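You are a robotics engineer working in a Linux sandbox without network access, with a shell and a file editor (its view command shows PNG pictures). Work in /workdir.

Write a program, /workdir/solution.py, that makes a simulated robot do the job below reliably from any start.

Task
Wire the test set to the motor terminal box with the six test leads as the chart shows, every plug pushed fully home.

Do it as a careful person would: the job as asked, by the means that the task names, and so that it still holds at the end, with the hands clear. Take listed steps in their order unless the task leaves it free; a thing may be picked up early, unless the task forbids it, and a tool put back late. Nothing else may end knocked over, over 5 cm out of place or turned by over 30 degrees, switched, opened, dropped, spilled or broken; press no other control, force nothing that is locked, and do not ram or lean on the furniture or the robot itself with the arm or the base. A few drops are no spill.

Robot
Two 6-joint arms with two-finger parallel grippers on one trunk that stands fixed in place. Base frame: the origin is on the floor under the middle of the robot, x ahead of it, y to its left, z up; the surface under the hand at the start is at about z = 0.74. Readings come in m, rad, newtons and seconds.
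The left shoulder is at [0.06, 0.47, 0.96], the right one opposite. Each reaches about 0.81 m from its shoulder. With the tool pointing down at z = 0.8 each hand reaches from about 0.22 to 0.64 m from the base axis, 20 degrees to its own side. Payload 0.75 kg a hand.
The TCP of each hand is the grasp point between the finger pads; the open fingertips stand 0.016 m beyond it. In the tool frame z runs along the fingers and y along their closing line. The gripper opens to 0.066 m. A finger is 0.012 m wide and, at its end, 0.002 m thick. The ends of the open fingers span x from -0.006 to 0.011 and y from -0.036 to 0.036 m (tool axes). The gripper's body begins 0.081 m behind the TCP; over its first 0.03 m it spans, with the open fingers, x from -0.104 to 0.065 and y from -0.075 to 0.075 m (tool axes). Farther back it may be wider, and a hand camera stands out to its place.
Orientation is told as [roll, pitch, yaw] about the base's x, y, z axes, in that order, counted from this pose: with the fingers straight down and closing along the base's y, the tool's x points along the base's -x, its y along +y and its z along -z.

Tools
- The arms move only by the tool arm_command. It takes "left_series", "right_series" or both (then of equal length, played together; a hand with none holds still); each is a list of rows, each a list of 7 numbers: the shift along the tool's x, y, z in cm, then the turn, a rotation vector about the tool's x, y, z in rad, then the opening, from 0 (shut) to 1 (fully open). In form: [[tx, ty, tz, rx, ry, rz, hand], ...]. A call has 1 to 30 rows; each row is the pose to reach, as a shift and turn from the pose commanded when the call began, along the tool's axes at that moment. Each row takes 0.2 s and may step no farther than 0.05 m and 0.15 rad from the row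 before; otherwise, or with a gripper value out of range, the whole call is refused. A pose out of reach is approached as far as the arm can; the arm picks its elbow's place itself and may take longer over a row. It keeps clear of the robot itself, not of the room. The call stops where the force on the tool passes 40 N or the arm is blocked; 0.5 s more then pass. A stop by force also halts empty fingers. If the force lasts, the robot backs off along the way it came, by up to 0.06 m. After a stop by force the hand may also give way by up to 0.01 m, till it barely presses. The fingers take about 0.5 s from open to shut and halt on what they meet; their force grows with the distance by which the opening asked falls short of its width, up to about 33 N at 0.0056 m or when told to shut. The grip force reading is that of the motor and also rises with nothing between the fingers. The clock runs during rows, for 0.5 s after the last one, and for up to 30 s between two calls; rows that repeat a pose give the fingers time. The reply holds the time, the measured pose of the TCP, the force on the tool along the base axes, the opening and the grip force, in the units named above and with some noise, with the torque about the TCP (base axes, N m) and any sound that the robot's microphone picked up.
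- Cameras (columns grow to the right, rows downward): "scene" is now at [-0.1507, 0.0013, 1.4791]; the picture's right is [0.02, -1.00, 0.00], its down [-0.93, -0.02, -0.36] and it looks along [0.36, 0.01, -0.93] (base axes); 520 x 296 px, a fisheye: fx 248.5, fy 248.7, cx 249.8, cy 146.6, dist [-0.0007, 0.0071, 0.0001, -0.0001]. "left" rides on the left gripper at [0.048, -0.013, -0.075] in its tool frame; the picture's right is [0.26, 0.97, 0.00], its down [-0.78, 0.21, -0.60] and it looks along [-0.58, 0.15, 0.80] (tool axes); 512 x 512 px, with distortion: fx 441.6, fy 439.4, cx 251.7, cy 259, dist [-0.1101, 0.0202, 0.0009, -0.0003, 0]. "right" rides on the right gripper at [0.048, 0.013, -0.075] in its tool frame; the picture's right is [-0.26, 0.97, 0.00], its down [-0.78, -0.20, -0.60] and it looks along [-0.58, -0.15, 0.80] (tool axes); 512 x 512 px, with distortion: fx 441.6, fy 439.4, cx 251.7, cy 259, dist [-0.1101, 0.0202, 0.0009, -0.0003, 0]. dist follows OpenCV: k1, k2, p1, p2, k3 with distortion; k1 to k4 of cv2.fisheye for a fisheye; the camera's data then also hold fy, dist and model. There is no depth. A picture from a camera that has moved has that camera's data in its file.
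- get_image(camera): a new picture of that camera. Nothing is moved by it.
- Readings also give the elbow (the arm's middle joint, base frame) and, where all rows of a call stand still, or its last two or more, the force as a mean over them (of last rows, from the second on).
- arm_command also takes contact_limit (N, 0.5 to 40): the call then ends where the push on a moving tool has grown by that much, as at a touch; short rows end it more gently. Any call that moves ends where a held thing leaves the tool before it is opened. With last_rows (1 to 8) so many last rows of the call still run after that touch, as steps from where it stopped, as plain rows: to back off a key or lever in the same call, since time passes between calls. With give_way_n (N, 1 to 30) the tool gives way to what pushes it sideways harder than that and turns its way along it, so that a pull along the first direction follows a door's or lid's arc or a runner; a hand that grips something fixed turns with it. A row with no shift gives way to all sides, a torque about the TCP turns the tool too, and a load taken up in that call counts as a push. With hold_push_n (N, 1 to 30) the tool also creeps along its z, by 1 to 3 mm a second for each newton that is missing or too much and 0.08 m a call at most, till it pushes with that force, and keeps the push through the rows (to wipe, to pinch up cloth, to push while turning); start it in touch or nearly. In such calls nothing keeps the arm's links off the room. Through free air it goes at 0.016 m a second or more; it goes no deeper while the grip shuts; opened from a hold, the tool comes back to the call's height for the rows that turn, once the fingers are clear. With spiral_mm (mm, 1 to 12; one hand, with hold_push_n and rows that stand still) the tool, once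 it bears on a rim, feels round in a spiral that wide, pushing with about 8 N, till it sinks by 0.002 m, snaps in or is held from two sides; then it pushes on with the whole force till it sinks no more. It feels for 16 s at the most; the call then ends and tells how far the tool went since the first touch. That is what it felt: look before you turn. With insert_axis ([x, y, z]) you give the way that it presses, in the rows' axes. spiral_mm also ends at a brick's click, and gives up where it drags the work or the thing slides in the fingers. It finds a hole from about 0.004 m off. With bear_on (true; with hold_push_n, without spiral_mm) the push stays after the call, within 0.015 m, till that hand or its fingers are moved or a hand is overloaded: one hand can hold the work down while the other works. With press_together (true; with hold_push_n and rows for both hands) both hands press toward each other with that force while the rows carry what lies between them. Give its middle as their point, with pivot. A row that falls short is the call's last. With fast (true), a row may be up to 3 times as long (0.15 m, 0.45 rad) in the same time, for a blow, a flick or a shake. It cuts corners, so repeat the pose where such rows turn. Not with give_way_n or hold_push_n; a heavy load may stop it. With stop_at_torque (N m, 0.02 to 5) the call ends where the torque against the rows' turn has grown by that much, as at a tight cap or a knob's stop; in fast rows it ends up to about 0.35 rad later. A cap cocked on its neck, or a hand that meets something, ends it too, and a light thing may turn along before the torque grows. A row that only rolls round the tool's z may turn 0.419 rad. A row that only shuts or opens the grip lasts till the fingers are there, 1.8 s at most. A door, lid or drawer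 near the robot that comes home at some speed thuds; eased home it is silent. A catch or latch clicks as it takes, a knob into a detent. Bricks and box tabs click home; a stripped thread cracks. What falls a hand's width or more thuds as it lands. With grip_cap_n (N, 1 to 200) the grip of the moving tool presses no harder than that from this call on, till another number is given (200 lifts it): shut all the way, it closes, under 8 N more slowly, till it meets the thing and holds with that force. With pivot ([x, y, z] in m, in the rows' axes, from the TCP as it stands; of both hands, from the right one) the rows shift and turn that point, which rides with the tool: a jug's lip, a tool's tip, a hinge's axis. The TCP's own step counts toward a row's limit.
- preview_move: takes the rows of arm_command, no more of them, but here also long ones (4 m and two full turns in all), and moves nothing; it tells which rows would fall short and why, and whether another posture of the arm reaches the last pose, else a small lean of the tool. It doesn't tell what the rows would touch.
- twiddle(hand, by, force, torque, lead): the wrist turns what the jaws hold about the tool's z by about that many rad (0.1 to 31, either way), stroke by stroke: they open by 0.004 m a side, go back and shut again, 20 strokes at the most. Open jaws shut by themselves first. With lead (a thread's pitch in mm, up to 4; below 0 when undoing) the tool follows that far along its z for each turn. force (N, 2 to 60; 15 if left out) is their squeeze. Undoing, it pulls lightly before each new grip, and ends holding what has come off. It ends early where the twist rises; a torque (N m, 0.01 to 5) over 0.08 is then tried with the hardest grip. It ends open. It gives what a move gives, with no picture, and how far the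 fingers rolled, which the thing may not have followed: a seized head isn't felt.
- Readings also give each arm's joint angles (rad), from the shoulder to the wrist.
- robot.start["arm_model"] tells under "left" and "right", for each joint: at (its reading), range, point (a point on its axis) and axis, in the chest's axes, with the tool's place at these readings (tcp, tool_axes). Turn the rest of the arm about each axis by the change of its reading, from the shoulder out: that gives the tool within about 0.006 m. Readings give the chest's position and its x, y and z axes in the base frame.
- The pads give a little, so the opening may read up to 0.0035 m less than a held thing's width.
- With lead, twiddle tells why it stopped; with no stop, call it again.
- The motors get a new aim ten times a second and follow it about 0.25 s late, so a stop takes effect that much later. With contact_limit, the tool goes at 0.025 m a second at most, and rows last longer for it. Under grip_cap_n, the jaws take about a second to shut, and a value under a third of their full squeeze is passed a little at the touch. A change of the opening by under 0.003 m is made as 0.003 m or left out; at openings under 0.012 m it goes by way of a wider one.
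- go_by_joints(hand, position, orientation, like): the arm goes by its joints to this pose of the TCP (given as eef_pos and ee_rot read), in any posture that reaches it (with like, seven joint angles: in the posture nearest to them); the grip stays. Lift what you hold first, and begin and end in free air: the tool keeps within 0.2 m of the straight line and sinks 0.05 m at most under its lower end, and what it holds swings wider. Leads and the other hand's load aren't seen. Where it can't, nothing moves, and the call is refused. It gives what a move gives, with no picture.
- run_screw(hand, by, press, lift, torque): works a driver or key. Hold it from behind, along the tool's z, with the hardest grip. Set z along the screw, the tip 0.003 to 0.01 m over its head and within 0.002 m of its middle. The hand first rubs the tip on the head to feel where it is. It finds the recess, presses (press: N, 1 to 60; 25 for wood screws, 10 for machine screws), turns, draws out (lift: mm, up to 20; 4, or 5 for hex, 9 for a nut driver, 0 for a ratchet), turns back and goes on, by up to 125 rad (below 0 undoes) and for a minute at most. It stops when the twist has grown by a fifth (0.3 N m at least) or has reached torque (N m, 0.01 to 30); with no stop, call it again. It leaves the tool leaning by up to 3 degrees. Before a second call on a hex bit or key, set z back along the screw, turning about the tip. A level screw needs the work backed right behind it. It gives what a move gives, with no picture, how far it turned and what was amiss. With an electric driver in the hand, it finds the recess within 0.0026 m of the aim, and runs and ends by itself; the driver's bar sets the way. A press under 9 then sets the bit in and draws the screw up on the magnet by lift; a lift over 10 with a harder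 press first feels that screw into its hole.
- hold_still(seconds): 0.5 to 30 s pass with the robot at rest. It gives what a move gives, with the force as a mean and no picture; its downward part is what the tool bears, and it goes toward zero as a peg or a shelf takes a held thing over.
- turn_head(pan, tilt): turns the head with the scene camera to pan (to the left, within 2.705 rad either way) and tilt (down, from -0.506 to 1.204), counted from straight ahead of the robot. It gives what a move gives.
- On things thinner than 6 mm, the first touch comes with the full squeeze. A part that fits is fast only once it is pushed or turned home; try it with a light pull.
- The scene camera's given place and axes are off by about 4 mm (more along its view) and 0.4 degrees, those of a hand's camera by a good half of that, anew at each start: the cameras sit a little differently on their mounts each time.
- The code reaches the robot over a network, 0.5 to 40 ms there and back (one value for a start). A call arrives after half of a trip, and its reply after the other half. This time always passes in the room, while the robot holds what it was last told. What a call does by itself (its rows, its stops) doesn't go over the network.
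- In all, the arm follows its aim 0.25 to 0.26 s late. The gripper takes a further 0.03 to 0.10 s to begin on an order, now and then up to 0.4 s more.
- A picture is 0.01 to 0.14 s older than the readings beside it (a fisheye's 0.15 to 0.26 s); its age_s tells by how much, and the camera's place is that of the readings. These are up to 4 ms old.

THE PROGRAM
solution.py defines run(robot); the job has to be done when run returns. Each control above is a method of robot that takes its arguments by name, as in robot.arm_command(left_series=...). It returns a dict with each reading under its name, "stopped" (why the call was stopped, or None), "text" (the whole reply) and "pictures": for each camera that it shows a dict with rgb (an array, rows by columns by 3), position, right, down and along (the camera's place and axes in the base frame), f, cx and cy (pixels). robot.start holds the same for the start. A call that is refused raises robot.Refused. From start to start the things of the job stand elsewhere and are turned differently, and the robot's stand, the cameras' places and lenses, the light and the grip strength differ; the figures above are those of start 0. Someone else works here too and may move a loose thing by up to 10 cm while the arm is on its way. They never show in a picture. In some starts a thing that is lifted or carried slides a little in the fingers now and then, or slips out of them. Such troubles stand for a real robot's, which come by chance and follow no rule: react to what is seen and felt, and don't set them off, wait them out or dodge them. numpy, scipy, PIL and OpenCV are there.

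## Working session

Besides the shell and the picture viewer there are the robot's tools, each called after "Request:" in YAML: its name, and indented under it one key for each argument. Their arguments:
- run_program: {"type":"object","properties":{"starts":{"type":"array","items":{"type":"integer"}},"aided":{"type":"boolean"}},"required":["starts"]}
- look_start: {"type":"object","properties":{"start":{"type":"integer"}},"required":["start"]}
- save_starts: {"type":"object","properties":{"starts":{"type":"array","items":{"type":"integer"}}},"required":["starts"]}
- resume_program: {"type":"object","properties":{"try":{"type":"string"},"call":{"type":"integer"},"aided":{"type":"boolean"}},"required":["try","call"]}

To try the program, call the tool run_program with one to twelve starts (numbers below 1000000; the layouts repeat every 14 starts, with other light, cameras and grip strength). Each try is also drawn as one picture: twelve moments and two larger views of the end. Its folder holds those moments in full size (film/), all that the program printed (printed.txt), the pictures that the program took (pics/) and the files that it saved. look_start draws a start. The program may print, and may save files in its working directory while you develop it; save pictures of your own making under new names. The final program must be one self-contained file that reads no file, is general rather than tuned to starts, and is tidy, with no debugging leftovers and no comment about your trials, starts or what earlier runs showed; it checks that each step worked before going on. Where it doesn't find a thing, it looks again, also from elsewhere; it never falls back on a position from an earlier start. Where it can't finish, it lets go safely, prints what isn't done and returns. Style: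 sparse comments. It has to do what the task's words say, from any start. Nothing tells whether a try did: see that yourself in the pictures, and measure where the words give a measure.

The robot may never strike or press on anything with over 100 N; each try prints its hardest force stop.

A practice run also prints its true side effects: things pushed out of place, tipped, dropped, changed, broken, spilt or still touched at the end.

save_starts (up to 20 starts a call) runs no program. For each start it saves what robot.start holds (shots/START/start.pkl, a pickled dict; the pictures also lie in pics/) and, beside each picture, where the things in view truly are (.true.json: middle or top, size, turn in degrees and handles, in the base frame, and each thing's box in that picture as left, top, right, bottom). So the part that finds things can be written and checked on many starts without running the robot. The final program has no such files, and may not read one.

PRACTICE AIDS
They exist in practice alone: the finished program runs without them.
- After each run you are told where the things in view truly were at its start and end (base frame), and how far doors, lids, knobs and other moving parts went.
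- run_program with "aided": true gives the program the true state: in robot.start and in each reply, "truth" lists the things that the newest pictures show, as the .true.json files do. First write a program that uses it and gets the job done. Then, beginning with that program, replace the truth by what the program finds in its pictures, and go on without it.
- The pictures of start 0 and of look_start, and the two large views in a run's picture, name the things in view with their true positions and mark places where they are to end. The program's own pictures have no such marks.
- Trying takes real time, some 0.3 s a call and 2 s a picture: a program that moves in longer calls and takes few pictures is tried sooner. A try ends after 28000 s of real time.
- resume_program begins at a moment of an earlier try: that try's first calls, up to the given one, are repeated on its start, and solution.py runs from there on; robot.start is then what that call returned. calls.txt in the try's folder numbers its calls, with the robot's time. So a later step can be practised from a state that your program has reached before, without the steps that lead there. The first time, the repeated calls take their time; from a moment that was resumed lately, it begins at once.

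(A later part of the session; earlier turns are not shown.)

View /workdir/dev/v.png

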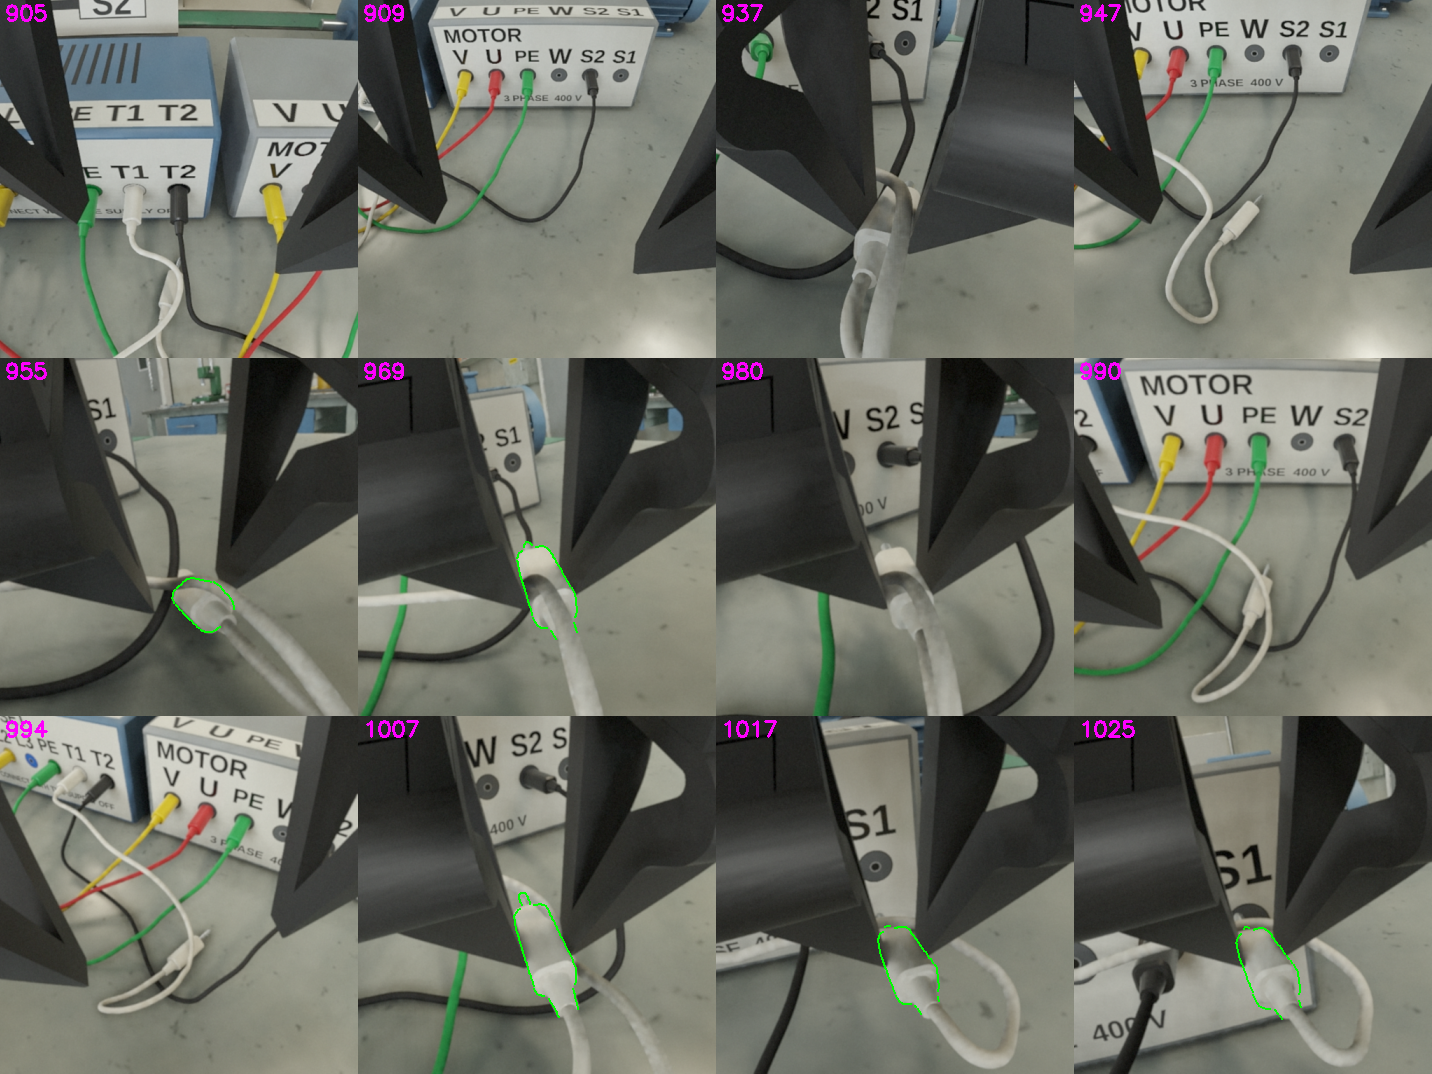

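```bash
cd /workdir; cat src/e_plug.py
```

```text
# ---------------------------------------------------------------- plugs

HUES = {"red": (0.82, -0.43, -0.38), "yellow": (0.46, 0.36, -0.82), "green": (-0.69, 0.72, -0.03), "blue": (-0.63, -0.13, 0.77)}
COLOURS = [*HUES, "white", "black"]
LYING = TABLE + BODY_RADIUS


def lathe(*rings, square=0.0):
    """Corners of a solid along x; each ring is (x, radius), and `square` flattens its four sides."""
    angle = (np.arange(16) + 0.5) * np.pi / 8
    round_part = np.c_[np.cos(angle), np.sin(angle)]
    return np.vstack([np.c_[np.full(16, x), (r - square) * round_part / np.cos(np.pi / 16) + square * np.sign(round_part)] for x, r in rings])


BODY = lathe((-BODY_HALF, 0.0054), (0.001 - BODY_HALF, BODY_RADIUS), (BODY_HALF - 0.001, BODY_RADIUS), (BODY_HALF, 0.0054), square=0.00225)
PIN = lathe((BODY_HALF, PIN_RADIUS), (PIN_END - 0.0013, PIN_RADIUS), (PIN_END, 0.0009))
BOOT = lathe((-BODY_HALF, 0.00415), (BOOT_END, 0.0025))


def tones(view):
    """The picture in log colours, with the bench's colour as zero."""
    if not hasattr(view, "tones"):
        image = np.log(view.rgb + 10)
        uv = np.mgrid[8:image.shape[1]:16, 8:image.shape[0]:16].reshape(2, -1).T
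        rays = view.rays(uv) @ view.pose[:3, :3].T
        hits = view.pose[:3, 3] + rays * (TABLE - view.pose[2, 3]) / np.minimum(rays[:, 2:], -1e-3)
        free = sample(view.free, uv) > 0.5
        bench = free & (hits[:, 0] > 0.25) & (hits[:, 0] < 0.52)
        view.tones = image - np.median(sample(image, uv)[bench if bench.sum() > 40 else free], 0)
    return view.tones


def share_of(colour, image):
    """How much of this colour each of these tones has; the bench and other colours have none."""
    chroma = image - image.mean(-1, keepdims=True)
    strength = np.linalg.norm(chroma, axis=-1) + 1e-6
    if colour in HUES:
        return strength * np.exp(8 * (chroma @ np.float32(HUES[colour]) / strength - 1))
    return (image.mean(-1) * (1 if colour == "white" else -1)).clip(-0.4, 0.9) * np.exp(-(strength / 0.22) ** 2)


def likeness(view, colour):
    """A picture in which this colour is bright."""
    if colour in HUES:
        return (view.rgb - view.rgb.mean(2, keepdims=True)) @ np.float32(HUES[colour])
    return view.rgb.mean(2) * (1 if colour == "white" else -1)


def plug_outline(view, T):
    """Silhouette points of a plug, their normals, and their part: 0 body, 1 pin, 2 boot."""
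    solids = (BODY, PIN, BOOT)
    hulls = [cv2.convexHull(view.lens(apply(T, solid)).astype(np.float32)) for solid in solids]
    size = 0.001 * view.K[0, 0] / T[2, 3]
    kept = []
    for k, solid in enumerate(solids):
        points, normals = outline(view, T, solid, max(1.0, 0.6 * size))
        keep = np.array([all(cv2.pointPolygonTest(hull, tuple(uv), True) < -0.6 * size for j, hull in enumerate(hulls) if j != k)
                         for uv in view.lens(apply(T, points))])
        if solid is BOOT:
            keep &= points[:, 0] > BOOT_END + 0.001
        kept.append((points[keep], normals[keep], np.full(keep.sum(), k)))
    return [np.concatenate(column) for column in zip(*kept)]


def fit_plug(view, colour, prior, spread, reaches, start=None, pin=True, height=False):
    """Fit a plug's pose in the camera frame; also tells the share of each part's outline that was found."""
    T, image = prior if start is None else start, likeness(view, colour)
    if T[2, 3] < 0.04:
        return T, np.zeros(3), np.zeros(3)
    size, about = view.K[0, 0] / T[2, 3], prior
    if height:
        about, spread = inv(view.pose) @ flat(*(view.pose @ prior)[:3, 3], yaw_of(view.pose @ prior)), spread * (1, 1, 0.01, 1, 1, 1)
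    for reach in reaches:
        points, normals, part = plug_outline(view, T)
        if not pin:
            points, normals, part = (column[(part != 1) & (points[:, 0] < BODY_HALF - 0.002)] for column in (points, normals, part))
        uv, reach = view.lens(apply(T, points)), max(1.5, reach * size)
        found, strength = find_edges(view.free, image, uv, normals, reach, 1)
        metal = (part == 1) | (colour == "white" and reach < 0.0008 * size)
        if metal.any():
            found[metal], strength[metal] = find_edges(view.free, tones(view) * 100, uv[metal], normals[metal], min(reach, max(1.5, 0.002 * size)))
        keep = strength > 2.5
        if keep.sum() < 12:
            return T, np.zeros(3), np.zeros(3)
        T, miss = solve_pose(view, T, points[keep], found[keep], normals[keep], prior, spread, about, max(0.6, 0.00035 * size))
    shown = np.bincount(part, sample(view.free, uv) > 0.99, 3)
    hits = np.bincount(part[keep][miss < max(0.8, 0.0005 * size)], minlength=3)
    return T, hits / np.maximum(shown, 4), shown / np.maximum(np.bincount(part, minlength=3), 1)


def merit(fit):
    _, hits, shown = fit
    weights = np.array([0.6, 0.15, 0.25]) * (shown > 0.25)
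    return hits @ weights / max(weights.sum(), 0.6)


def rolled(T, angle):
    return T @ nudge([0, 0, 0, angle, 0, 0])


def best_fit(fits, enough, rate=merit):
    """The best of these fits; those after one that is good enough are never made."""
    best = None
    for fit in fits:
        if best is None or rate(fit) > rate(best) + 0.02:
            best = fit
        if rate(best) > enough:
            break
    return best


def bench_map(view, boxes, centre, size):
    """The bench seen from above at 1 mm a cell: tones, where they are valid, and each cell's place."""
    steps = np.arange(-size / 2, size / 2, 0.001)
    grid = np.stack(np.broadcast_arrays(centre[0] + steps[:, None], centre[1] + steps[None, :], LYING), -1)
    uv, eye = view.pixels(grid), view.pose[:3, 3]
    valid = (sample(view.free, uv) > 0.99) & (np.linalg.norm(grid - eye, axis=-1) < 3.2 * (eye[2] - LYING))
    valid &= (grid[..., 0] > 0.24) & (grid[..., 0] < 0.68) & ((grid - eye) @ view.pose[:3, 2] > 0.03)
    for box in boxes:
        foot = apply(inv(box), grid)
        valid &= (foot[..., 0] < 0) | (np.abs(foot[..., 1]) > BOX_HALF)
        corners = np.array(list(itertools.product((0, BOX_DEPTH), (-BOX_HALF, BOX_HALF), (-SOCKET_HEIGHT, BOX_HEIGHT - SOCKET_HEIGHT))))
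        start, end = apply(inv(box), eye), foot
        with np.errstate(divide="ignore", invalid="ignore"):
            near, far = (corners[0] - start) / (end - start), (corners[-1] - start) / (end - start)
        valid &= np.minimum(near, far).max(-1) > np.minimum(np.maximum(near, far).min(-1), 1)
    return sample(tones(view), uv), valid, grid


def plug_stamp(colour, yaw):
    """A lying plug from above at 2 mm a cell, the patch round it, and its body."""
    x, y = np.mgrid[-47:47, -47:47] + 0.5
    ahead, aside = x * np.cos(yaw) + y * np.sin(yaw), np.abs(y * np.cos(yaw) - x * np.sin(yaw))
    body = (np.abs(ahead) < 16.5) & (aside < 6.6)
    tail = (ahead < 0) & (aside < np.interp(ahead, (-28.5, -16), (2, 4.2)))
    pin = (ahead > 16.5) & (ahead < 33) & (aside < 1.8)
    layers = np.dstack([(body | tail) + pin * {"black": -0.6, "white": 0.7}.get(colour, 0), (np.abs(ahead) < 41) & (aside < 13), body])
    return cv2.resize(layers.astype(np.float32), (47, 47), interpolation=cv2.INTER_AREA).transpose(2, 0, 1)


def is_plug(view, colour, T, match):
    """Tells a plug from a cable, a shadow or a glint: a black one by its pin, body and tail, the others by their outline."""
    ahead, aside = np.mgrid[-40:31, -16:17] / 1000
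    uv = view.pixels(apply(T, np.dstack([ahead, aside, 0 * ahead])))
    tail, body, front = (np.median(sample(tones(view), uv[rows]), 0) for rows in (np.s_[:11], np.s_[29:52], np.s_[60:]))
    if colour not in HUES and np.ptp(np.median(body[14:19], 0)) > 0.35:
        return False
    if colour == "black":
        pin = ndi.white_tophat(front.mean(1), 7)[13:20].max() > 0.13
        wide = body.mean(1).max() - ndi.grey_closing(body.mean(1), 9)[12:21].min() > 0.6
        cable = ndi.black_tophat(tail.mean(1), 11)[10:23].max() > 0.4
        return sample(view.free, uv)[65, 16] > 0.5 and (pin and wide or match > 0.71 and (pin or cable))
    hits = fit_plug(view, colour, inv(view.pose) @ T, np.array([0.002, 0.002, 0.002, 0.01, 0.03, 0.1]), (0.003, 0.0015, 0.001))[1]
    return hits[0] > 0.6 and hits[2] > 0.35 or match > 0.81


def find_plugs(view, boxes, centre, size, colour, strict=True):
    """Plugs of this colour that lie on the bench in this picture, as (quality, pose), the best first."""
    image, valid, grid = bench_map(view, boxes, centre, size)
    fine, least = (share_of(colour, image) * valid).astype(np.float32), {"white": 0.08, "black": 0.25}.get(colour, 0.25)
    if cv2.erode(fine, np.ones((5, 5))).max() < least:
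        return []
    shown, shares = (blur(layer.astype(np.float32), 0.8)[::2, ::2] for layer in (valid, fine))
    squares, yaws, scores = shares ** 2 / (shown + 1e-3), rad(np.arange(0, 360, 7.5)), []
    for yaw in yaws:
        stamp, patch, body = plug_stamp(colour, yaw)
        n, s, ss, m, mm, sm, core = (cv2.filter2D(layer, -1, kernel, borderType=cv2.BORDER_CONSTANT) for layer, kernel in (
            (shown, patch), (shown, patch * stamp), (shown, patch * stamp ** 2), (shares, patch), (squares, patch),
            (shares, patch * stamp), (shown, body / body.sum())))
        n = n + 1e-3
        together, spread = sm - s * m / n, np.maximum(ss - s * s / n, 1)
        score = together / np.sqrt(spread * np.maximum(mm - m * m / n, 1e-3)) * (n / patch.sum()).clip(0, 1) ** 0.4
        scores.append(score * (together > least * spread) * (core > 0.9))
    scores, plugs = np.array(scores), []
    best = scores.max(0)
    for r, c in np.argwhere((best == cv2.dilate(best, np.ones((11, 11), np.uint8))) & (best > (0.66 if colour == "white" else 0.6))):
        k = scores[:, r, c].argmax()
        T = flat(*grid[2 * r, 2 * c], yaws[k] + yaws[1] * peak_offset(*scores[np.arange(k - 1, k + 2) % len(yaws), r, c]))
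        dbg("cand", colour, T[:3, 3], np.degrees(yaw_of(T)), best[r, c])
        if not strict or is_plug(view, colour, T, best[r, c]):
            plugs.append((float(best[r, c]), T))
    return sorted(plugs, key=lambda plug: -plug[0])


def refit_lying(view, boxes, colour, guess, least):
    """A closer fit of a lying plug. It may be propped up by a cable, and is sought round about if it has moved."""
    def start(near, shift, yaw=0.0, pitch=0.0, roll=0.0):
        return rolled(inv(view.pose) @ flat(*near[:2, 3], LYING, yaw_of(near) + yaw) @ nudge([*shift, 0, pitch, 0]), roll)

    def fits(near):
        for (ahead, up), roll in itertools.product([(0, 1), (0, 6), (6, 1), (-6, 1), (-12, 1), (12, 1), (-8, 11)], (0, np.pi / 4)):
            T = start(near, (ahead / 1000, 0, up / 1000), roll=roll)
            T = fit_plug(view, colour, T, np.array([0.006, 0.006, 0.006, 0.01, 0.03, 0.2]), (0.005, 0.002), height=True)[0]
            yield fit_plug(view, colour, T, np.array([0.002, 0.002, 0.002, 0.2, 0.05, 0.05]), (0.0015, 0.001, 0.0007))

    def propped_fits(near):
        moves = np.array(list(itertools.product(range(-14, 15), range(-14, 15), [0]))) / 1000 @ view.pose[:3, :3]
        tilts, slopes, choices = [(0.002, 0), *itertools.product((0.009, 0.017), (-0.25, 0, 0.25, 0.5))], slopes_of(view, colour), []
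        for (up, pitch), yaw, roll in itertools.product(tilts, np.linspace(-0.3, 0.3, 5), (0, np.pi / 4)):
            T = start(near, (0, 0, up), yaw, pitch, roll)
            scores = edge_scores(view, slopes, T, moves @ T[:3, :3])
            choices.append((scores.max(), shifted(T, moves[scores.argmax()])))
        for _, T in sorted(choices, key=lambda choice: -choice[0])[:5]:
            yield fit_plug(view, colour, T, np.array([0.002, 0.002, 0.002, 0.2, 0.1, 0.1]), (0.0015, 0.001, 0.0007, 0.0007))

    def rate(fit):
        height = (view.pose @ fit[0])[2, 3] - LYING
        return merit(fit) - (min(height, 0) / 0.012) ** 2 - (max(height, 0) / 0.04) ** 2

    best = best_fit(fits(guess), 0.88, rate)
    if rate(best) < 0.8:
        others = [T for _, T in find_plugs(view, boxes, guess[:2, 3], 0.24, colour)]
        for T in sorted(others, key=lambda T: np.linalg.norm(T[:2, 3] - guess[:2, 3]))[:1]:
            if rate(best) < 0.55 or np.linalg.norm(T[:2, 3] - guess[:2, 3]) < 0.03:
                best = max(best, best_fit(fits(T), 0.88, rate), key=rate)
    if rate(best) < 0.75:
        propped = best_fit(propped_fits(guess), 0.88, rate)
        best = propped if rate(propped) > 0.75 else best
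    dbg("refit", *best[1:], rate(best))
    dbg_data("fit", T=best[0], colour=colour, guess=guess, what="lying")
    T = view.pose @ best[0]
    return shifted(T, (0, 0, max(0, LYING - 0.003 - T[2, 3]))) if rate(best) > least and best[2][0] > 0.4 else None


def rear_edges(view, T):
    """Points and normals on the upper rims of the body's rear face and of the boot's two ends."""
    points, normals = [], []
    for ring in (BODY[16:32], BOOT[:16], BOOT[16:]):
        at, outward = outline(view, T, ring, 0.0006 * view.K[0, 0] / T[2, 3])
        ahead = view.lens(apply(T, at + (0.001, 0, 0))) - view.lens(apply(T, at))
        upper = (ahead * outward).sum(1) > 0
        points.append(at[upper])
        normals.append(outward[upper])
    return np.vstack(points), np.vstack(normals)


def slopes_of(view, colour):
    layers = (np.log(view.rgb.mean(2) + 15), likeness(view, colour) / 150)
    return np.dstack([ndi.gaussian_filter(layer, 1.5, order=order) for layer in layers for order in ((0, 1), (1, 0))])


def edge_scores(view, slopes, T, shifts):
    """How well a plug's edges show at this pose, under each of these shifts along its own axes."""
    points, normals = (np.vstack(parts) for parts in zip(plug_outline(view, T)[:2], rear_edges(view, T)))
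    uv = view.lens(apply(T, points + shifts[:, None]))
    slope, shown = sample(slopes, uv).reshape(*uv.shape, 2), sample(view.free, uv)
    across = np.abs((slope * normals[:, None]).sum(-1)).max(-1)
    along = np.abs((slope * normals[:, None, ::-1] * [1, -1]).sum(-1)).max(-1)
    clear = (across - along).clip(0)
    return ((clear / (clear + 0.015) - 0.3) * shown).mean(1) + 0.3


def fit_held(view, mount, opening, colour, held, fresh):
    """The plug's pose in the tool frame, or None. It may have slid and tilted in the plane between the fingers."""
    view = copy.copy(view)
    hide_fingers(view, mount, opening, 2, [np.sign(mount[1, 3])])
    slopes, plane = slopes_of(view, colour), inv(upright(inv(held)))
    plane = inv(mount) @ shifted(plane @ flat(0, 0, 0, -np.arcsin(plane[1, 0] / np.sign(plane[1, 1]))), (0, -plane[1, 3], 0))
    corner = np.pi / 4 - np.arccos(min(1, (opening - 0.0074) / 0.0064))
    rolls = (corner, -corner, 0) if fresh and corner > 0.1 else (turn_of(inv(plane) @ inv(mount) @ held)[0],)
    shifts = np.array(list(itertools.product(np.arange(-10, 12.1, 1), [0], np.arange(-5, 7.1, 0.6)))) / 1000
    choices = []
    for pitch, roll in itertools.product(np.arange(-0.42, 0.43, 0.06), rolls):
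        T = rolled(plane @ nudge([0, 0, 0, 0, pitch, 0]), roll)
        moves = shifts @ plane[:3, :3].T
        scores = edge_scores(view, slopes, T, moves @ T[:3, :3]) - 0.1 * pitch ** 2 - 200 * (shifts ** 2).sum(1)
        choices.append((scores.max(), shifted(T, moves[scores.argmax()])))
    starts = [T for _, T in sorted(choices, key=lambda choice: -choice[0])[:3]]
    spread = np.array([0.001, 0.0003, 0.001, 0.03, 0.04, 0.02])
    fits = [fit_plug(view, colour, T, spread, (0.0007, 0.0005)) for T in starts]
    if colour != "white":
        fits += [fit_plug(view, colour, T, spread * (3, 1, 2, 1, 2, 1), (0.003, 0.0015, 0.0007, 0.0005)) for T in (*starts[:2], rolled(plane, rolls[0]))]
    if not fresh:
        fits.append(fit_plug(view, colour, inv(mount) @ held, spread / 20, (0.0005,)))
    rates = np.array([edge_scores(view, slopes, fit[0], np.zeros((1, 3)))[0] + (0.1 if colour == "white" else 0.4) * merit(fit) for fit in fits])
    rates[-1] += 0 if fresh else 0.035
    best = fits[rates.argmax()]
    dbg("held", gap(np.eye(4), inv(held) @ mount @ best[0]) * 1e3, *best[1:], rates.round(2).tolist())
    dbg_data("fit", T=best[0], colour=colour, prior=inv(mount) @ held, what="held", fresh=fresh)
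    return mount @ best[0] if best[1][0] > 0.4 else None


def cable_share(view, but, plug, ahead, aside, up=0.0):
    """How much of a patch, given in a plug's frame, has the colour of a lead other than these."""
    patch = itertools.product(np.arange(*ahead, 0.001), np.arange(-aside, aside + 1e-6, 0.001), [up])
    uv = view.pixels(apply(plug, list(patch)))
    seen = sample(tones(view), uv)
    found = [share_of(colour, seen) > {"black": 0.8, "white": 0.2}.get(colour, 0.25) for colour in COLOURS if colour not in but]
    return (np.any(found, 0) & (sample(view.free, uv) > 0.99)).mean()


def buried(view, colour, plug):
    """Tells from a view from above whether a cable runs across a lying plug."""
    return cable_share(view, [colour], plug, (-BODY_HALF, 0.0135), 0.004) > 0.013


def fouled(view, mount, colour, held):
    """Tells whether a cable lies on the held plug. White is left out, since glints look like it."""
    plug = view.pose @ inv(mount) @ inv(upright(inv(held)))
    dbg("fouled", cable_share(view, [colour, "white"], plug, (-BODY_HALF, 0.0125), 0.004, BODY_RADIUS + 0.0017))
    return cable_share(view, [colour, "white"], plug, (-BODY_HALF, 0.0125), 0.004, BODY_RADIUS + 0.0017) > 0.075


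def seated_depth(view, colour, seat):
    """How deep the pin is in its socket, or None if no such plug shows there."""
    prior, spread = inv(view.pose) @ seat, np.array([0.005, 0.0003, 0.0003, 0.3, 0.02, 0.02])
    T, hits, shown = best_fit((fit_plug(view, colour, rolled(prior, roll), spread, (0.003, 0.0015, 0.001, 0.0007), rolled(prior @ pose((-out, 0, 0)), roll), False)
                               for out in (0, 0.004, 0.008) for roll in (0, np.pi / 4)), 0.8)
    dbg("seat", gap(np.eye(4), inv(prior) @ T) * 1e3, hits, shown)
    dbg_data("fit", T=T, colour=colour, prior=prior, what="seat")
    return HOME + (inv(prior) @ T)[0, 3] if hits[0] > 0.4 and shown[0] > 0.5 else None
```

```bash
cd /workdir; cat src/f_room.py; cat src/b_fit.py
```

```text
# ---------------------------------------------------------------- clearances and grips

def block(*spans):
    return np.array(list(itertools.product(*(np.linspace(a, b, int(abs(b - a) / 0.018) + 2) for a, b in spans))))


PALM = np.array([[(-0.018, 0.018), (-0.077, 0.077), (-0.09, -0.066)],
                 [(-0.104, -0.05), (-0.025, 0.025), (-0.125, -0.083)],
                 [(0.036, 0.065), (-0.03, 0.03), (-0.095, -0.062)],
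                 [(-0.03, 0.03), (-0.04, 0.04), (-0.22, -0.1)]])
HAND = np.vstack([block(*spans) for spans in PALM])
SPINE = np.c_[np.linspace(BOOT_END, BODY_HALF, 6), np.zeros((6, 2))]
CABLE = 0.39
PAD = np.array([0.0017, 0, 0.012])
NARROW, SHUT = 0.024, 0.0005
BEAM_FRONT, BEAM_TOP = 0.192, 0.842


@functools.lru_cache(64)
def finger_points(opening):
    return np.vstack([finger_corners(side, opening, -0.03) for side in (1, -1)]
                     + [block((-0.024, 0.03), (side * opening / 2, side * (opening / 2 + 0.024)), (-0.04, -0.064)) for side in (1, -1)])


def box_distance(boxes, points):
    least = np.inf
    for box in boxes:
        inside = apply(inv(box), points) - (BOX_DEPTH / 2, 0, BOX_HEIGHT / 2 - SOCKET_HEIGHT)
        beyond = np.abs(inside) - (BOX_DEPTH / 2, BOX_HALF, BOX_HEIGHT / 2)
        distance = np.linalg.norm(beyond.clip(0), axis=1) + beyond.max(1).clip(max=0)
        least = min(least, distance.min(), BOX_DEPTH / 2 + 0.05 - inside[:, 0].max())
    return least


def hand_distance(tool, opening, points):
    local = apply(inv(tool), points)
    x, y, up = local[:, 0], np.abs(local[:, 1]), 0.0165 - local[:, 2]
    fingers = np.max([x - 0.0069 - 0.195 * up, 0.93 * (-x - 0.0036 - 0.39 * up), 0.91 * (y - opening / 2 - 0.0012 - 0.46 * up), -up, up - 0.085], 0)
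    return min(fingers.min(), (np.abs(local[:, None] - PALM.mean(2)) - np.ptp(PALM, axis=2) / 2).max(2).min())


def grip_on_bench(lean, along=0.0, backwards=False, roll=0.0):
    """The tool in the frame of a lying plug, with the lower fingertip on the bench."""
    R = tool_axes(lean, np.pi * backwards, roll)
    tips = np.vstack([finger_corners(side, NARROW)[:4] for side in (1, -1)])
    height = -(tips @ R.T)[:, 2].min() - BODY_RADIUS
    pad = R @ PAD
    return pose((along - pad[0], -pad[1] + (height + pad[2]) * R[1, 2] / R[2, 2], height), R)


def by_tail(grip):
    return apply(grip, PAD)[0] < -BODY_HALF


def level(T):
    return flat(*T[:3, 3], yaw_of(T))


def upright(grip):
    """A tool pose in a plug's frame, rolled about the pin till the fingers close level."""
    return tidy(nudge([0, 0, 0, -np.arctan2(grip[2, 1], grip[1, 1]), 0, 0]) @ grip)


def backed(tool, distance):
    return tool @ pose((0, 0, -distance))


def lifted(tool, height, back=0.0):
    """At least this high, and so much nearer to the robot."""
    return shifted(tool, (-back, 0, max(0, height - tool[2, 3])))


def cable_needed(plug, other):
    ends = [apply(T, [(BOOT_END, 0, 0), (BOOT_END - 0.025, 0, 0)]) for T in (plug, other)]
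    return 0.05 + np.linalg.norm(ends[0][1] - ends[1][1])


def hairpin(plug, other):
    """How sharply the cable has to turn round behind this plug, from 0 to 4."""
    way = apply(inv(plug), apply(other, SPINE[0])) - SPINE[0]
    return (1 + way[0] / np.linalg.norm(way)) ** 2 * np.clip((cable_needed(plug, other) - 0.2) / 0.15, 0, 1)


def slung(first, second):
    """Points along a lead that is plugged in at these two places."""
    ends = [apply(T, SPINE[0]) for T in (first, second)]
    half, angle = (ends[1] - ends[0]) / 2, np.linspace(0, np.pi, 40)[:, None]
    depth = np.sqrt(max(2 * (CABLE / np.pi) ** 2 - half @ half, 0))
    return np.vstack([apply(first, SPINE), apply(second, SPINE), ends[0] + half * (1 - np.cos(angle)) - first[:3, 0] * depth * np.sin(angle)])


def cover(plug, lead):
    """Above 0 where a plugged-in lead would be in the way of taking this plug."""
    room = np.where(np.arange(len(lead)) < 2 * len(SPINE), 0.042, 0.022)
    return max(0, (1 - np.linalg.norm(lead[:, :2] - plug[:2, 3], axis=1) / room).max())


def clutter_map(view, boxes, centre, size):
    """A function that tells how much lies on the bench around given places (1 where unseen)."""
    image, valid, grid = bench_map(view, boxes, centre, size)
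    levels = (image * 60 + 128).clip(0, 255).astype(np.uint8)
    odd = np.abs(levels.astype(np.float32) - cv2.medianBlur(levels, 31)).max(2) / 60
    clutter = blur(np.where(valid, ((odd - 0.1) / 0.15).clip(0, 1), 0.3).astype(np.float32), 2)
    return lambda points: sample(clutter - 0.3, (points[:, 1::-1] - grid[0, 0, 1::-1]) / 0.001) + 0.3


# ---------------------------------------------------------------- fitting models to pictures

def solve_pose(view, T, points, found, normals, prior, spread, about, noise=1.0):
    """Robustly move T (thing in the camera frame) till its points lie on the lines found.

    spread tells how far T may stray from the prior, along and around the axes of the frame `about`.
    """
    def residuals(M):
        stray = gap(np.eye(4), inv(about) @ M @ inv(prior) @ about)
        return ((view.lens(apply(M, points)) - found) * normals).sum(1) / noise, stray / spread

    T, prior, about = (tidy(M) for M in (T, prior, about))
    moves = [about @ nudge(step) @ inv(about) for step in np.eye(6) * 1e-5]
    for width in (8, 4, 2, 1, 1, 1):
        miss, stray = residuals(T)
        r = np.r_[miss, stray]
        J = np.array([np.concatenate(residuals(M @ T)) - r for M in moves]).T / 1e-5
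        weight = np.r_[1 / (1 + (miss / width) ** 2), np.ones(6)]
        T = about @ nudge(-np.linalg.solve(J.T * weight @ J, J.T * weight @ r)) @ inv(about) @ T
    return T, np.abs(residuals(T)[0]) * noise


def outline(view, T, corners, spacing=3.0):
    """Points along the silhouette of a convex solid, with their outward normals in the picture."""
    uv = view.lens(apply(T, corners))
    ring = cv2.convexHull(uv.astype(np.float32), returnPoints=False).ravel()
    ring = np.r_[ring, ring[0]]
    steps = np.diff(uv[ring], axis=0)
    run = np.r_[0, np.cumsum(np.linalg.norm(steps, axis=1) + 1e-9)]
    at = np.arange(spacing / 2, run[-1], spacing)
    points = np.stack([np.interp(at, run, corners[ring, k]) for k in range(3)], 1)
    side = steps[np.searchsorted(run, at) - 1]
    normals = np.c_[side[:, 1], -side[:, 0]] / np.linalg.norm(side, axis=1, keepdims=True)
    normals *= np.sign(((view.lens(apply(T, points)) - uv.mean(0)) * normals).sum(1, keepdims=True))
    return points, normals


def find_edges(free, image, uv, normals, reach, polarity=0):
    """The strongest edge within reach along each normal: its place and strength (0 where hidden).

    polarity 1 asks for an edge that gets darker outward, -1 for brighter, 0 for any change of colour.
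    """
    step = max(0.5, reach / 16)
    offsets = np.arange(-reach - 2 * step, reach + 2.1 * step, step)
    line = uv[:, None] + normals[:, None] * offsets[None, :, None]
    along = normals[:, None, ::-1] * [1, -1]
    profile = sum(sample(image, line + k * along) for k in (-1, 0, 1)) / 3
    slope = ndi.gaussian_filter1d(profile, max(1.0, 0.8 / step), axis=1, order=1) / step
    slope = np.maximum(-polarity * slope, 0) if polarity else np.sqrt((slope ** 2).mean(2))
    seen = sample(free, line) > 0.99
    rated = slope * np.exp(-0.5 * (offsets / reach) ** 2) * seen
    crest = (slope[:, 1:-1] >= slope[:, :-2]) & (slope[:, 1:-1] >= slope[:, 2:])
    k = (rated[:, 1:-1] * crest).argmax(1) + 1
    i = np.arange(len(k))
    shift = offsets[k] + step * peak_offset(slope[i, k - 1], slope[i, k], slope[i, k + 1])
    usable = crest[i, k - 1] & seen[i, k - 1] & seen[i, k + 1] & seen[:, len(offsets) // 2]
    return uv + normals * shift[:, None], slope[i, k] * usable


def finger_corners(side, opening, back=-0.045):
    """The wedge of one finger in the tool frame."""
    points = []
    for z in np.linspace(0.0165, back, 5):
        up = 0.0165 - z
        for x in (0.0069 + 0.195 * up, -0.0036 - 0.39 * up):
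            points += [(x, side * (opening / 2 + out), z) for out in (0.115 * up, 0.0012 + 0.46 * up)]
    return np.array(points)


def not_hidden(view, T, solids, margin=3):
    """A mask of what these convex solids, at pose T in the camera frame, leave to be seen."""
    mask = np.zeros(view.free.shape, np.uint8)
    for corners in solids:
        cv2.fillConvexPoly(mask, cv2.convexHull(view.lens(apply(T, corners)).round().astype(np.int32)), 1)
    return 1 - cv2.dilate(mask, np.ones((2 * margin + 1,) * 2, np.uint8)).astype(np.float32)


def hide_fingers(view, mount, opening, margin=3, sides=(1, -1)):
    root = np.array([(0.0145, 0.006, -0.03), (0.0145, 0.045, -0.03), (-0.01, 0.045, -0.03), (0.02, 0.008, -0.05), (-0.02, 0.04, -0.05)])
    solids = [finger_corners(side, opening) for side in sides] + [(root + (0, opening / 2, 0)) * (1, side, 1) for side in sides]
    view.free = not_hidden(view, inv(mount), solids, margin)


def fit_mount(views, mount, opening):
    """Where the camera really sits on its hand, from the fingertips in these pictures; also the share of their outline found."""
    view, prior, fits = views[0], inv(mount), []
    image = np.mean([np.log(v.rgb.mean(2) + 20) for v in views], 0) * 100
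    for shift in itertools.product((0, -0.004, 0.004), (0, -0.004, 0.004), [0]):
        T = shifted(prior, shift)
        for reach in (20, 10, 4, 2):
            parts = [outline(view, T, finger_corners(side, opening), 2.0) for side in (1, -1)]
            points, normals = (np.vstack(x) for x in zip(*parts))
            uv = view.lens(apply(T, points))
            found, strength = find_edges(np.ones_like(view.free), image, uv, normals, reach, -1)
            shown = (points[:, 2] > -0.004) & (np.abs(uv - np.array(image.shape[::-1]) / 2).max(1) < 0.48 * len(image))
            keep = shown & (strength > 2)
            if keep.sum() < 60:
                break
            T, miss = solve_pose(view, T, points[keep], found[keep], normals[keep], prior, np.r_[[0.003] * 3, [2e-4] * 3], np.eye(4))
        else:
            fits.append((inv(T), (strength[keep] * (miss < 1.5)).sum() / shown.sum(), (miss < 1.5).sum() / shown.sum()))
    return max(fits, key=lambda fit: fit[1], default=(mount, 0, 0))[::2]
```

```bash
cd /workdir; ls -la dev; cat dev/build.py; cat dev/show.py; ls runs/033_start298 | head; ls runs/033_start298/* | head -30; df -h /workdir | tail -1; nproc
```

```text
total 17864
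drwxr-xr-x 2 agent agent    4096 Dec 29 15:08 .
drwxr-xr-x 8 agent agent    4096 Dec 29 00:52 ..
-rw-r--r-- 1 agent agent     867 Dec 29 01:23 aid.py
-rw-r--r-- 1 agent agent    1929 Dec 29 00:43 base.py
-rw-r--r-- 1 agent agent     719 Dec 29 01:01 build.py
-rw-r--r-- 1 agent agent    1369 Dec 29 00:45 cam.py
-rw-r--r-- 1 agent agent    1553 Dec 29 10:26 cams.py
-rw-r--r-- 1 agent agent    2199 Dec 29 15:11 dbg.py
-rw-r--r-- 1 agent agent    5012 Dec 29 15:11 dry.py
-rw-r--r-- 1 agent agent    1798 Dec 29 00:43 e1.py
-rw-r--r-- 1 agent agent    1008 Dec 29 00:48 e2.py
-rw-r--r-- 1 agent agent    2452 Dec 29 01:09 e3.py
-rw-r--r-- 1 agent agent     681 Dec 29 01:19 e4.py
-rw-r--r-- 1 agent agent    1310 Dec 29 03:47 e5.py
-rw-r--r-- 1 agent agent    2280 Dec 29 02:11 ev_find.py
-rw-r--r-- 1 agent agent     584 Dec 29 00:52 fing.py
-rw-r--r-- 1 agent agent    1162 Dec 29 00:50 id1.py
-rw-r--r-- 1 agent agent     697 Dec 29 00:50 id2.py
-rw-r--r-- 1 agent agent     778 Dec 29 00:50 id3.py
-rw-r--r-- 1 agent agent    1344 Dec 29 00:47 kin.py
-rwxr-xr-x 1 agent agent     266 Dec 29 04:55 lg.sh
-rw-r--r-- 1 agent agent    1327 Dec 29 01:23 lib.py
-rw-r--r-- 1 agent agent 3036167 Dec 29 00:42 m_hand0.png
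-rw-r--r-- 1 agent agent 1652688 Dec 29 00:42 m_hand12.png
-rw-r--r-- 1 agent agent 3224603 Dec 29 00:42 m_hand4.png
-rw-r--r-- 1 agent agent 3051314 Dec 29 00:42 m_hand8.png
-rw-r--r-- 1 agent agent 3694266 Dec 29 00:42 m_scene.png
-rw-r--r-- 1 agent agent    2371 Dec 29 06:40 mkresume.py
-rw-r--r-- 1 agent agent     828 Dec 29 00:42 mont.py
-rw-r--r-- 1 agent agent     734 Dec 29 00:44 mt.py
-rw-r--r-- 1 agent agent     587 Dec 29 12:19 multi.py
-rw-r--r-- 1 agent agent    1507 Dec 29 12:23 ov.py
-rw-r--r-- 1 agent agent    2697 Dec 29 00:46 pan0.py
-rw-r--r-- 1 agent agent    2972 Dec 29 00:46 pan1.py
-rw-r--r-- 1 agent agent    2623 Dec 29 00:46 pp.pkl
-rw-r--r-- 1 agent agent     893 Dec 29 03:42 pushes.py
-rw-r--r-- 1 agent agent     879 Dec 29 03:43 relearn.py
-rw-r--r-- 1 agent agent   12480 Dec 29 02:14 rows.npy
-rw-r--r-- 1 agent agent    1770 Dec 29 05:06 runlib.py
-rw-r--r-- 1 agent agent     439 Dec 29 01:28 show.py
-rw-r--r-- 1 agent agent     962 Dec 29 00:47 t1.py
-rw-r--r-- 1 agent agent    1520 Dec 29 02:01 t10.py
-rw-r--r-- 1 agent agent    1469 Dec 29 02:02 t11.py
-rw-r--r-- 1 agent agent     273 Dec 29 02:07 t12.py
-rw-r--r-- 1 agent agent     706 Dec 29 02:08 t13.py
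-rw-r--r-- 1 agent agent    1597 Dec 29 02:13 t14.py
-rw-r--r-- 1 agent agent     895 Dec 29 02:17 t15.py
-rw-r--r-- 1 agent agent    1853 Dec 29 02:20 t16.py
-rw-r--r-- 1 agent agent    1130 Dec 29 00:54 t2.py
-rw-r--r-- 1 agent agent     421 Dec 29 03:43 t20.py
-rw-r--r-- 1 agent agent    1184 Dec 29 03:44 t21.py
-rw-r--r-- 1 agent agent    1293 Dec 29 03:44 t22.py
-rw-r--r-- 1 agent agent    1200 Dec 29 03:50 t23.py
-rw-r--r-- 1 agent agent     856 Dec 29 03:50 t24.py
-rw-r--r-- 1 agent agent     942 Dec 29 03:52 t25.py
-rw-r--r-- 1 agent agent    1549 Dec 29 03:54 t26.py
-rw-r--r-- 1 agent agent    1695 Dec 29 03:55 t27.py
-rw-r--r-- 1 agent agent     411 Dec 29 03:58 t28.py
-rw-r--r-- 1 agent agent    1176 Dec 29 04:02 t29.py
-rw-r--r-- 1 agent agent     889 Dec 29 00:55 t3.py
-rw-r--r-- 1 agent agent    1737 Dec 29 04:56 t30.py
-rw-r--r-- 1 agent agent    2951 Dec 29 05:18 t31.py
-rw-r--r-- 1 agent agent     755 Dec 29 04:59 t32.py
-rw-r--r-- 1 agent agent    1026 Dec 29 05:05 t33.py
-rw-r--r-- 1 agent agent     857 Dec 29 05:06 t34.py
-rw-r--r-- 1 agent agent     880 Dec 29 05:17 t35.py
-rw-r--r-- 1 agent agent    1461 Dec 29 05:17 t36.py
-rw-r--r-- 1 agent agent     441 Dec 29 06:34 t37.py
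-rw-r--r-- 1 agent agent    1669 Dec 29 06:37 t38.py
-rw-r--r-- 1 agent agent     528 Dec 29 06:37 t39.py
-rw-r--r-- 1 agent agent    1047 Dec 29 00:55 t4.py
-rw-r--r-- 1 agent agent     443 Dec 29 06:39 t40.py
-rw-r--r-- 1 agent agent     819 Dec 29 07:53 t41.py
-rw-r--r-- 1 agent agent     783 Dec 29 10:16 t42.py
-rw-r--r-- 1 agent agent    1381 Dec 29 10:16 t43.py
-rw-r--r-- 1 agent agent     868 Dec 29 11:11 t44.py
-rw-r--r-- 1 agent agent    1365 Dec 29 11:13 t45.py
-rw-r--r-- 1 agent agent     759 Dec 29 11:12 t46.py
-rw-r--r-- 1 agent agent    1909 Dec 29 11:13 t47.py
-rw-r--r-- 1 agent agent    1232 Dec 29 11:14 t48.py
-rw-r--r-- 1 agent agent     907 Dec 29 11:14 t49.py
-rw-r--r-- 1 agent agent     760 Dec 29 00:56 t5.py
-rw-r--r-- 1 agent agent    1965 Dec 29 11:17 t50.py
-rw-r--r-- 1 agent agent     611 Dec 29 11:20 t51.py
-rw-r--r-- 1 agent agent    1407 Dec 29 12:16 t52.py
-rw-r--r-- 1 agent agent    1505 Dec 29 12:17 t53.py
-rw-r--r-- 1 agent agent    1313 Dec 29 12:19 t54.py
-rw-r--r-- 1 agent agent    1556 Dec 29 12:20 t55.py
-rw-r--r-- 1 agent agent    1829 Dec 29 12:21 t56.py
-rw-r--r-- 1 agent agent    1336 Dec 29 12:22 t57.py
-rw-r--r-- 1 agent agent    2343 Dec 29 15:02 t58.py
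-rw-r--r-- 1 agent agent     699 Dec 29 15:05 t59.py
-rw-r--r-- 1 agent agent    2121 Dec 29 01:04 t6.py
-rw-r--r-- 1 agent agent     987 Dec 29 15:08 t60.py
-rw-r--r-- 1 agent agent    1068 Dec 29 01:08 t7.py
-rw-r--r-- 1 agent agent     512 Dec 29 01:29 t8.py
-rw-r--r-- 1 agent agent     488 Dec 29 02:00 t9.py
-rw-r--r-- 1 agent agent     162 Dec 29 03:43 trk.py
-rw-r--r-- 1 agent agent 2093747 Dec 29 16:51 v.png
-rw-r--r-- 1 agent agent 1126071 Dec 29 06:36 v2.png
-rw-r--r-- 1 agent agent    1183 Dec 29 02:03 x_collect.py
import sys,glob,re
# usage: build.py [final | dev [extra.py]]
mode=sys.argv[1]
text="".join(open(f).read() for f in sorted(glob.glob('/workdir/src/*.py')))
if mode=='final':
    text="".join(l for l in text.splitlines(True) if not re.match(r'\s*dbg\w*\(',l))
    text=text.rstrip()+"\n"
else:
    text+="\n"+open('/workdir/dev/dbg.py').read()
    for f in sys.argv[2:]: text+="\n"+open(f).read()
    text+='''
_run = run
def run(robot):
    import traceback
    try: _run(_Spy(robot))
    except Exception: dbg(traceback.format_exc()); print(traceback.format_exc()[-900:])
    finally: dbg_save()
'''
compile(text,'solution.py','exec')
open('/workdir/solution.py','w').write(text)
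print(len(text.splitlines()),'lines')
exec(open('/workdir/dev/runlib.py').read())
import sys
# show.py run n,n,n [cols sc [x0,y0,x1,y1]]
a=sys.argv; R=Run(a[1]); ns=[]
for p in a[2].split(','):
    if '-' in p:
        lo,hi=map(int,p.split('-')); ns+=[n for n in R.files if lo<=n<=hi]
    else: ns.append(min(R.files,key=lambda n:abs(n-int(p)-0.1)))
show(R,ns,int(a[3]) if len(a)>3 else 4,float(a[4]) if len(a)>4 else 0.7,list(map(int,a[5].split(','))) if len(a)>5 else None)
calls.txt
ev.pkl
film
film.png
log.txt
pics
printed.txt
solution.py
runs/033_start298/calls.txt
runs/033_start298/ev.pkl
runs/033_start298/film.png
runs/033_start298/log.txt
runs/033_start298/printed.txt
runs/033_start298/solution.py

runs/033_start298/film:
00_0s.png
01_44s.png
02_130s.png
03_202s.png
04_315s.png
05_596s.png
06_734s.png
07_1002s.png
08_1232s.png
09_1521s.png
10_2078s.png
11_2212s.png

runs/033_start298/pics:
000_left.json
000_left.png
000_right.json
000_right.png
000_scene.json
000_scene.png
005_scene.json
005_scene.png
/dev/vda        252G   19G   63G  24% /
2
```

```bash
cd /workdir; cat dev/runlib.py dev/dbg.py dev/ov.py; cat dev/t58.py
```

```text
exec(open('/workdir/dev/lib.py').read())
class Run:
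    def __init__(s,name):
        s.dir=sorted(glob.glob(f'/workdir/runs/{name}*'))[0]; s.ev=pickle.load(open(s.dir+'/ev.pkl','rb'))
        files=[f for f in sorted(glob.glob(s.dir+'/pics/*.png'),key=lambda f:int(os.path.basename(f).split('_')[0])) if 'scene' not in f and not os.path.basename(f).startswith('000')]
        s.vev=[e for e in s.ev if e['kind']=='view']; s.files={e['n']:f for e,f in zip(s.vev,files)}; s.vev={e['n']:e for e in s.vev}
        if len(files)!=len(s.vev): print('mismatch',len(files),len(s.vev))
    def view(s,n):
        e=s.vev[n]; v=View(load(s.files[n])); v.pose=e.get('final',e['pose']); v.mount=e['mount']; v.opening=e['opening']; hide_fingers(v,e['mount'],e['opening']); return v
    def data(s,n,kind): return [e for e in s.ev if e['n']==n and e['kind']==kind]

def show(name,ns,cols=4,sc=0.8,box=None,gamma=0.7):
    R=Run(name) if isinstance(name,str) else name; out=[]
    for n in ns:
        v=R.view(n); im=cv2.resize(255*(v.rgb/255)**gamma,None,fx=sc,fy=sc,interpolation=cv2.INTER_CUBIC if sc>1 else cv2.INTER_AREA)
        for d in R.data(n,'fit')[-1:]: draw(v,d['T'],im,(0,255,0) if d.get('colour')!='green' else (255,0,255),sc)
        im=im[::-1,::-1]
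        if box: im=im[int(box[1]*sc):int(box[3]*sc),int(box[0]*sc):int(box[2]*sc)]
        im=np.ascontiguousarray(im.clip(0,255).astype(np.uint8)); cv2.putText(im,str(n),(5,20),0,0.7,(255,0,255),2); out.append(im)
    save(tile(out,cols))

_view=Run.view
def _patched(s,n):
    v=_view(s,n)
    if s.dir.endswith('014_start12') and v.mount[1,3]<0 and n>16:
        v.old=v.mount; v.mount=pickle.load(open('/tmp/mounts.pkl','rb'))[('014_start12',0)]; hide_fingers(v,v.mount,v.opening)
    return v
Run.view=_patched
import pickle as _pk, time as _tm
_LOG, _EV, _N, _VIEWS = [], [], [0], []
_T, _T0 = {}, _tm.time()
def _fmt(x):
    if isinstance(x, np.ndarray): return np.array2string(x, precision=4 if np.abs(x).max(initial=0) < 1 else 1, suppress_small=True, max_line_width=300)
    if isinstance(x, (float, np.floating)): return "%.4g" % x
    return str(x)
def dbg(*a):
    s = " ".join(_fmt(x) for x in a); _LOG.append("[%d] %s" % (_N[0], s))
    if globals().get("ECHO"): print(s)
def _flush():
    while _VIEWS:
        k, v = _VIEWS.pop(); _EV[k]["final"] = v.pose.copy()
def dbg_view(arm, view):
    _flush()
    _VIEWS.append((len(_EV), view)); _EV.append(dict(kind="view", n=_N[0], arm=arm.name, pose=view.pose.copy(), mount=arm.mount.copy(), opening=arm.opening, q=arm.q.copy(), offset=arm.offset.copy()))
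def dbg_move(arm, r):
    options = {}
    _EV.append(dict(kind="move", n=_N[0], arm=arm.name, aim=arm.aim.copy(), q=arm.q.copy(), options=options, stopped=r["stopped"], force=arm.force, tool=arm.tool, opening=arm.opening))
    extra = [l for l in r["text"].split("\n") if not l.startswith(("left_", "right_", "time_s", "chest", "head pan", "left joints", "right joints"))]
    dbg("  mv", arm.name, arm.tool[:3, 3] * 1e3, "q", arm.q.round(2).tolist(), "lag", (arm.aim[:3, 3] - arm.reading[:3, 3]) * 1e3, "F", arm.force, "op", arm.opening, r["stopped"] or "", *extra)
def dbg_data(kind, **kw):
    _EV.append(dict(kind=kind, n=_N[0], **kw))
class _Spy:
    def __init__(s, r): s._r = r; s.start = r.start; s.Refused = r.Refused; s.truth = r.start.get("truth")
    def __getattr__(s, k):
        f = getattr(s._r, k)
        def g(**kw):
            if k != "preview_move": _N[0] += 1
            if _N[0] > globals().get("CAP", 2400): raise RuntimeError("call cap")
            t = _tm.time(); r = f(**kw); _T[k] = _T.get(k, 0) + _tm.time() - t
            if r.get("truth"): s.truth = r["truth"]; _EV.append(dict(kind="truth", n=_N[0], truth=r["truth"]))
            return r
        return g
def dbg_save():
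    dbg("== time", round(_tm.time() - _T0), {k: round(v) for k, v in _T.items()})
    _flush()
    open("log.txt", "w").write("\n".join(_LOG) + "\n"); _pk.dump(_EV, open("ev.pkl", "wb"))
import sys,glob,re
# compact overview of logs: ov.py run [starts]
for d in sorted(glob.glob(f'/workdir/runs/{sys.argv[1]}_start*'),key=lambda d:int(d.split('start')[1])):
    s=d.split('start')[1]
    if len(sys.argv)>2 and s not in sys.argv[2:]: continue
    out=[];last=None
    for l in open(d+'/log.txt'):
        m=re.match(r'\[(\d+)\] (.*)',l)
        if not m:
            if 'Error' in l: out.append(l.strip())
            continue
        n,t=m.groups(); w=t.split()
        if t.startswith('== lay'): x=f'{w[2][:3]}{w[3][0].upper()}'
        elif t.startswith('== pull'): x=f'[{n} PULL {w[2][:3]}]'
        elif t.startswith('== direct'): x=f'{w[2][:3].upper()}{w[3][0]}'
        elif t.startswith('== seated'): x=('=' if w[-2]=='True' else '~')+(w[-1] if w[-1]=='None' else '%.1f'%(1e3*float(w[-1])))
        elif t.startswith('!!'): x=f'<{n} '+' '.join(w[2:]).replace('the ','')[:44]+'>'
        elif t.startswith('== home'): x='HOME'+w[-1]
        elif t.startswith('== check'): x='c'+'/'.join(re.findall(r'[\d.]+',t.split(')')[1]))
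        elif t.startswith('== ') and w[1] not in('chart','time'): x=f'[{n} '+' '.join(w[1:4])+']'
        elif t.startswith('mv') or t.startswith('  mv'):
            x=f'STOP@{n}' if 'passed its' in t or 'hand on some' in t else None
        else: x=None
        if x:
            key=re.sub(r'<\d+','<',x)
            if key==last and x[0]=='<': out[-1]+='+'
            else: out.append(x)
            last=key
    print(s,':',' '.join(out)[:1500]); print()
exec(open('/workdir/dev/runlib.py').read())
import time
cases={'028_start228':[631,640,642],'028_start234':[520],'029_start203':[795],'029_start246':[723,727],'031_start200':[798],'031_start207':[959,961,963,965],'032_start200':[768,770,772],'032_start270':[1390,1392],'032_start284':[809,820,822,833,835,837,849,851,941,945,947,1206,1210]}
def slopes_of(view, colour):
    layers = (np.log(view.rgb.mean(2) + 15), likeness(view, colour) / 150)
    return np.dstack([ndi.gaussian_filter(layer, 1.5, order=order) for layer in layers for order in ((0, 1), (1, 0))])
def wide(view, colour, near):
    slopes = slopes_of(view, colour)
    shifts = np.array(list(itertools.product(np.arange(-14, 14.1, 1.0), np.arange(-14, 14.1, 1.0), [0]))) / 1000
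    choices = []
    for up, yaw, pitch, roll in itertools.product((0.002, 0.009, 0.017), np.arange(-0.3, 0.31, 0.15), (-0.25, 0, 0.25, 0.5), (0, np.pi / 4)):
        if up < 0.025*abs(pitch)-0.004: continue
        T = rolled(inv(view.pose) @ flat(*near[:2, 3], LYING + up, yaw_of(near) + yaw) @ nudge([0, 0, 0, 0, pitch, 0]), roll)
        moves = shifts @ view.pose[:3, :3]
        scores = edge_scores(view, slopes, T, moves @ T[:3, :3])
        choices.append((scores.max(), shifted(T, moves[scores.argmax()])))
    for _, T in sorted(choices, key=lambda choice: -choice[0])[:5]:
        yield fit_plug(view, colour, T, np.array([0.002, 0.002, 0.002, 0.2, 0.1, 0.1]), (0.0015, 0.001, 0.0007, 0.0007))
out=[]
for run,ns in cases.items():
    R=Run(run)
    for n in ns:
        v=R.view(n); d=R.data(n,'fit')[-1]; t=time.time()
        def rate(fit):
            height = (v.pose @ fit[0])[2, 3] - LYING
            return merit(fit) - (min(height, 0) / 0.012) ** 2 - (max(height, 0) / 0.04) ** 2
        best=best_fit(wide(v,d['colour'],d['guess']),0.88,merit); W=v.pose@best[0]
        print(run,n,d['colour'],'rate %.2f merit %.2f'%(rate(best),merit(best)),best[1].round(2),(W[:3,3]*1e3).round(),'yaw',round(np.degrees(yaw_of(W))),'pitch',round(np.degrees(-np.arcsin(W[2,0]))),'guess',(d['guess'][:3,3]*1e3).round(),round(np.degrees(yaw_of(d['guess']))),'%.1fs'%(time.time()-t))
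        v.rgb=255*(v.rgb/255)**0.7
        im=np.ascontiguousarray(crop(v,best[0],120,1,(0,255,0)).astype(np.uint8)); cv2.putText(im,f'{run[-3:]}@{n}',(5,20),0,0.6,(255,0,255),2); out.append(im)
save(tile(out,6))
```

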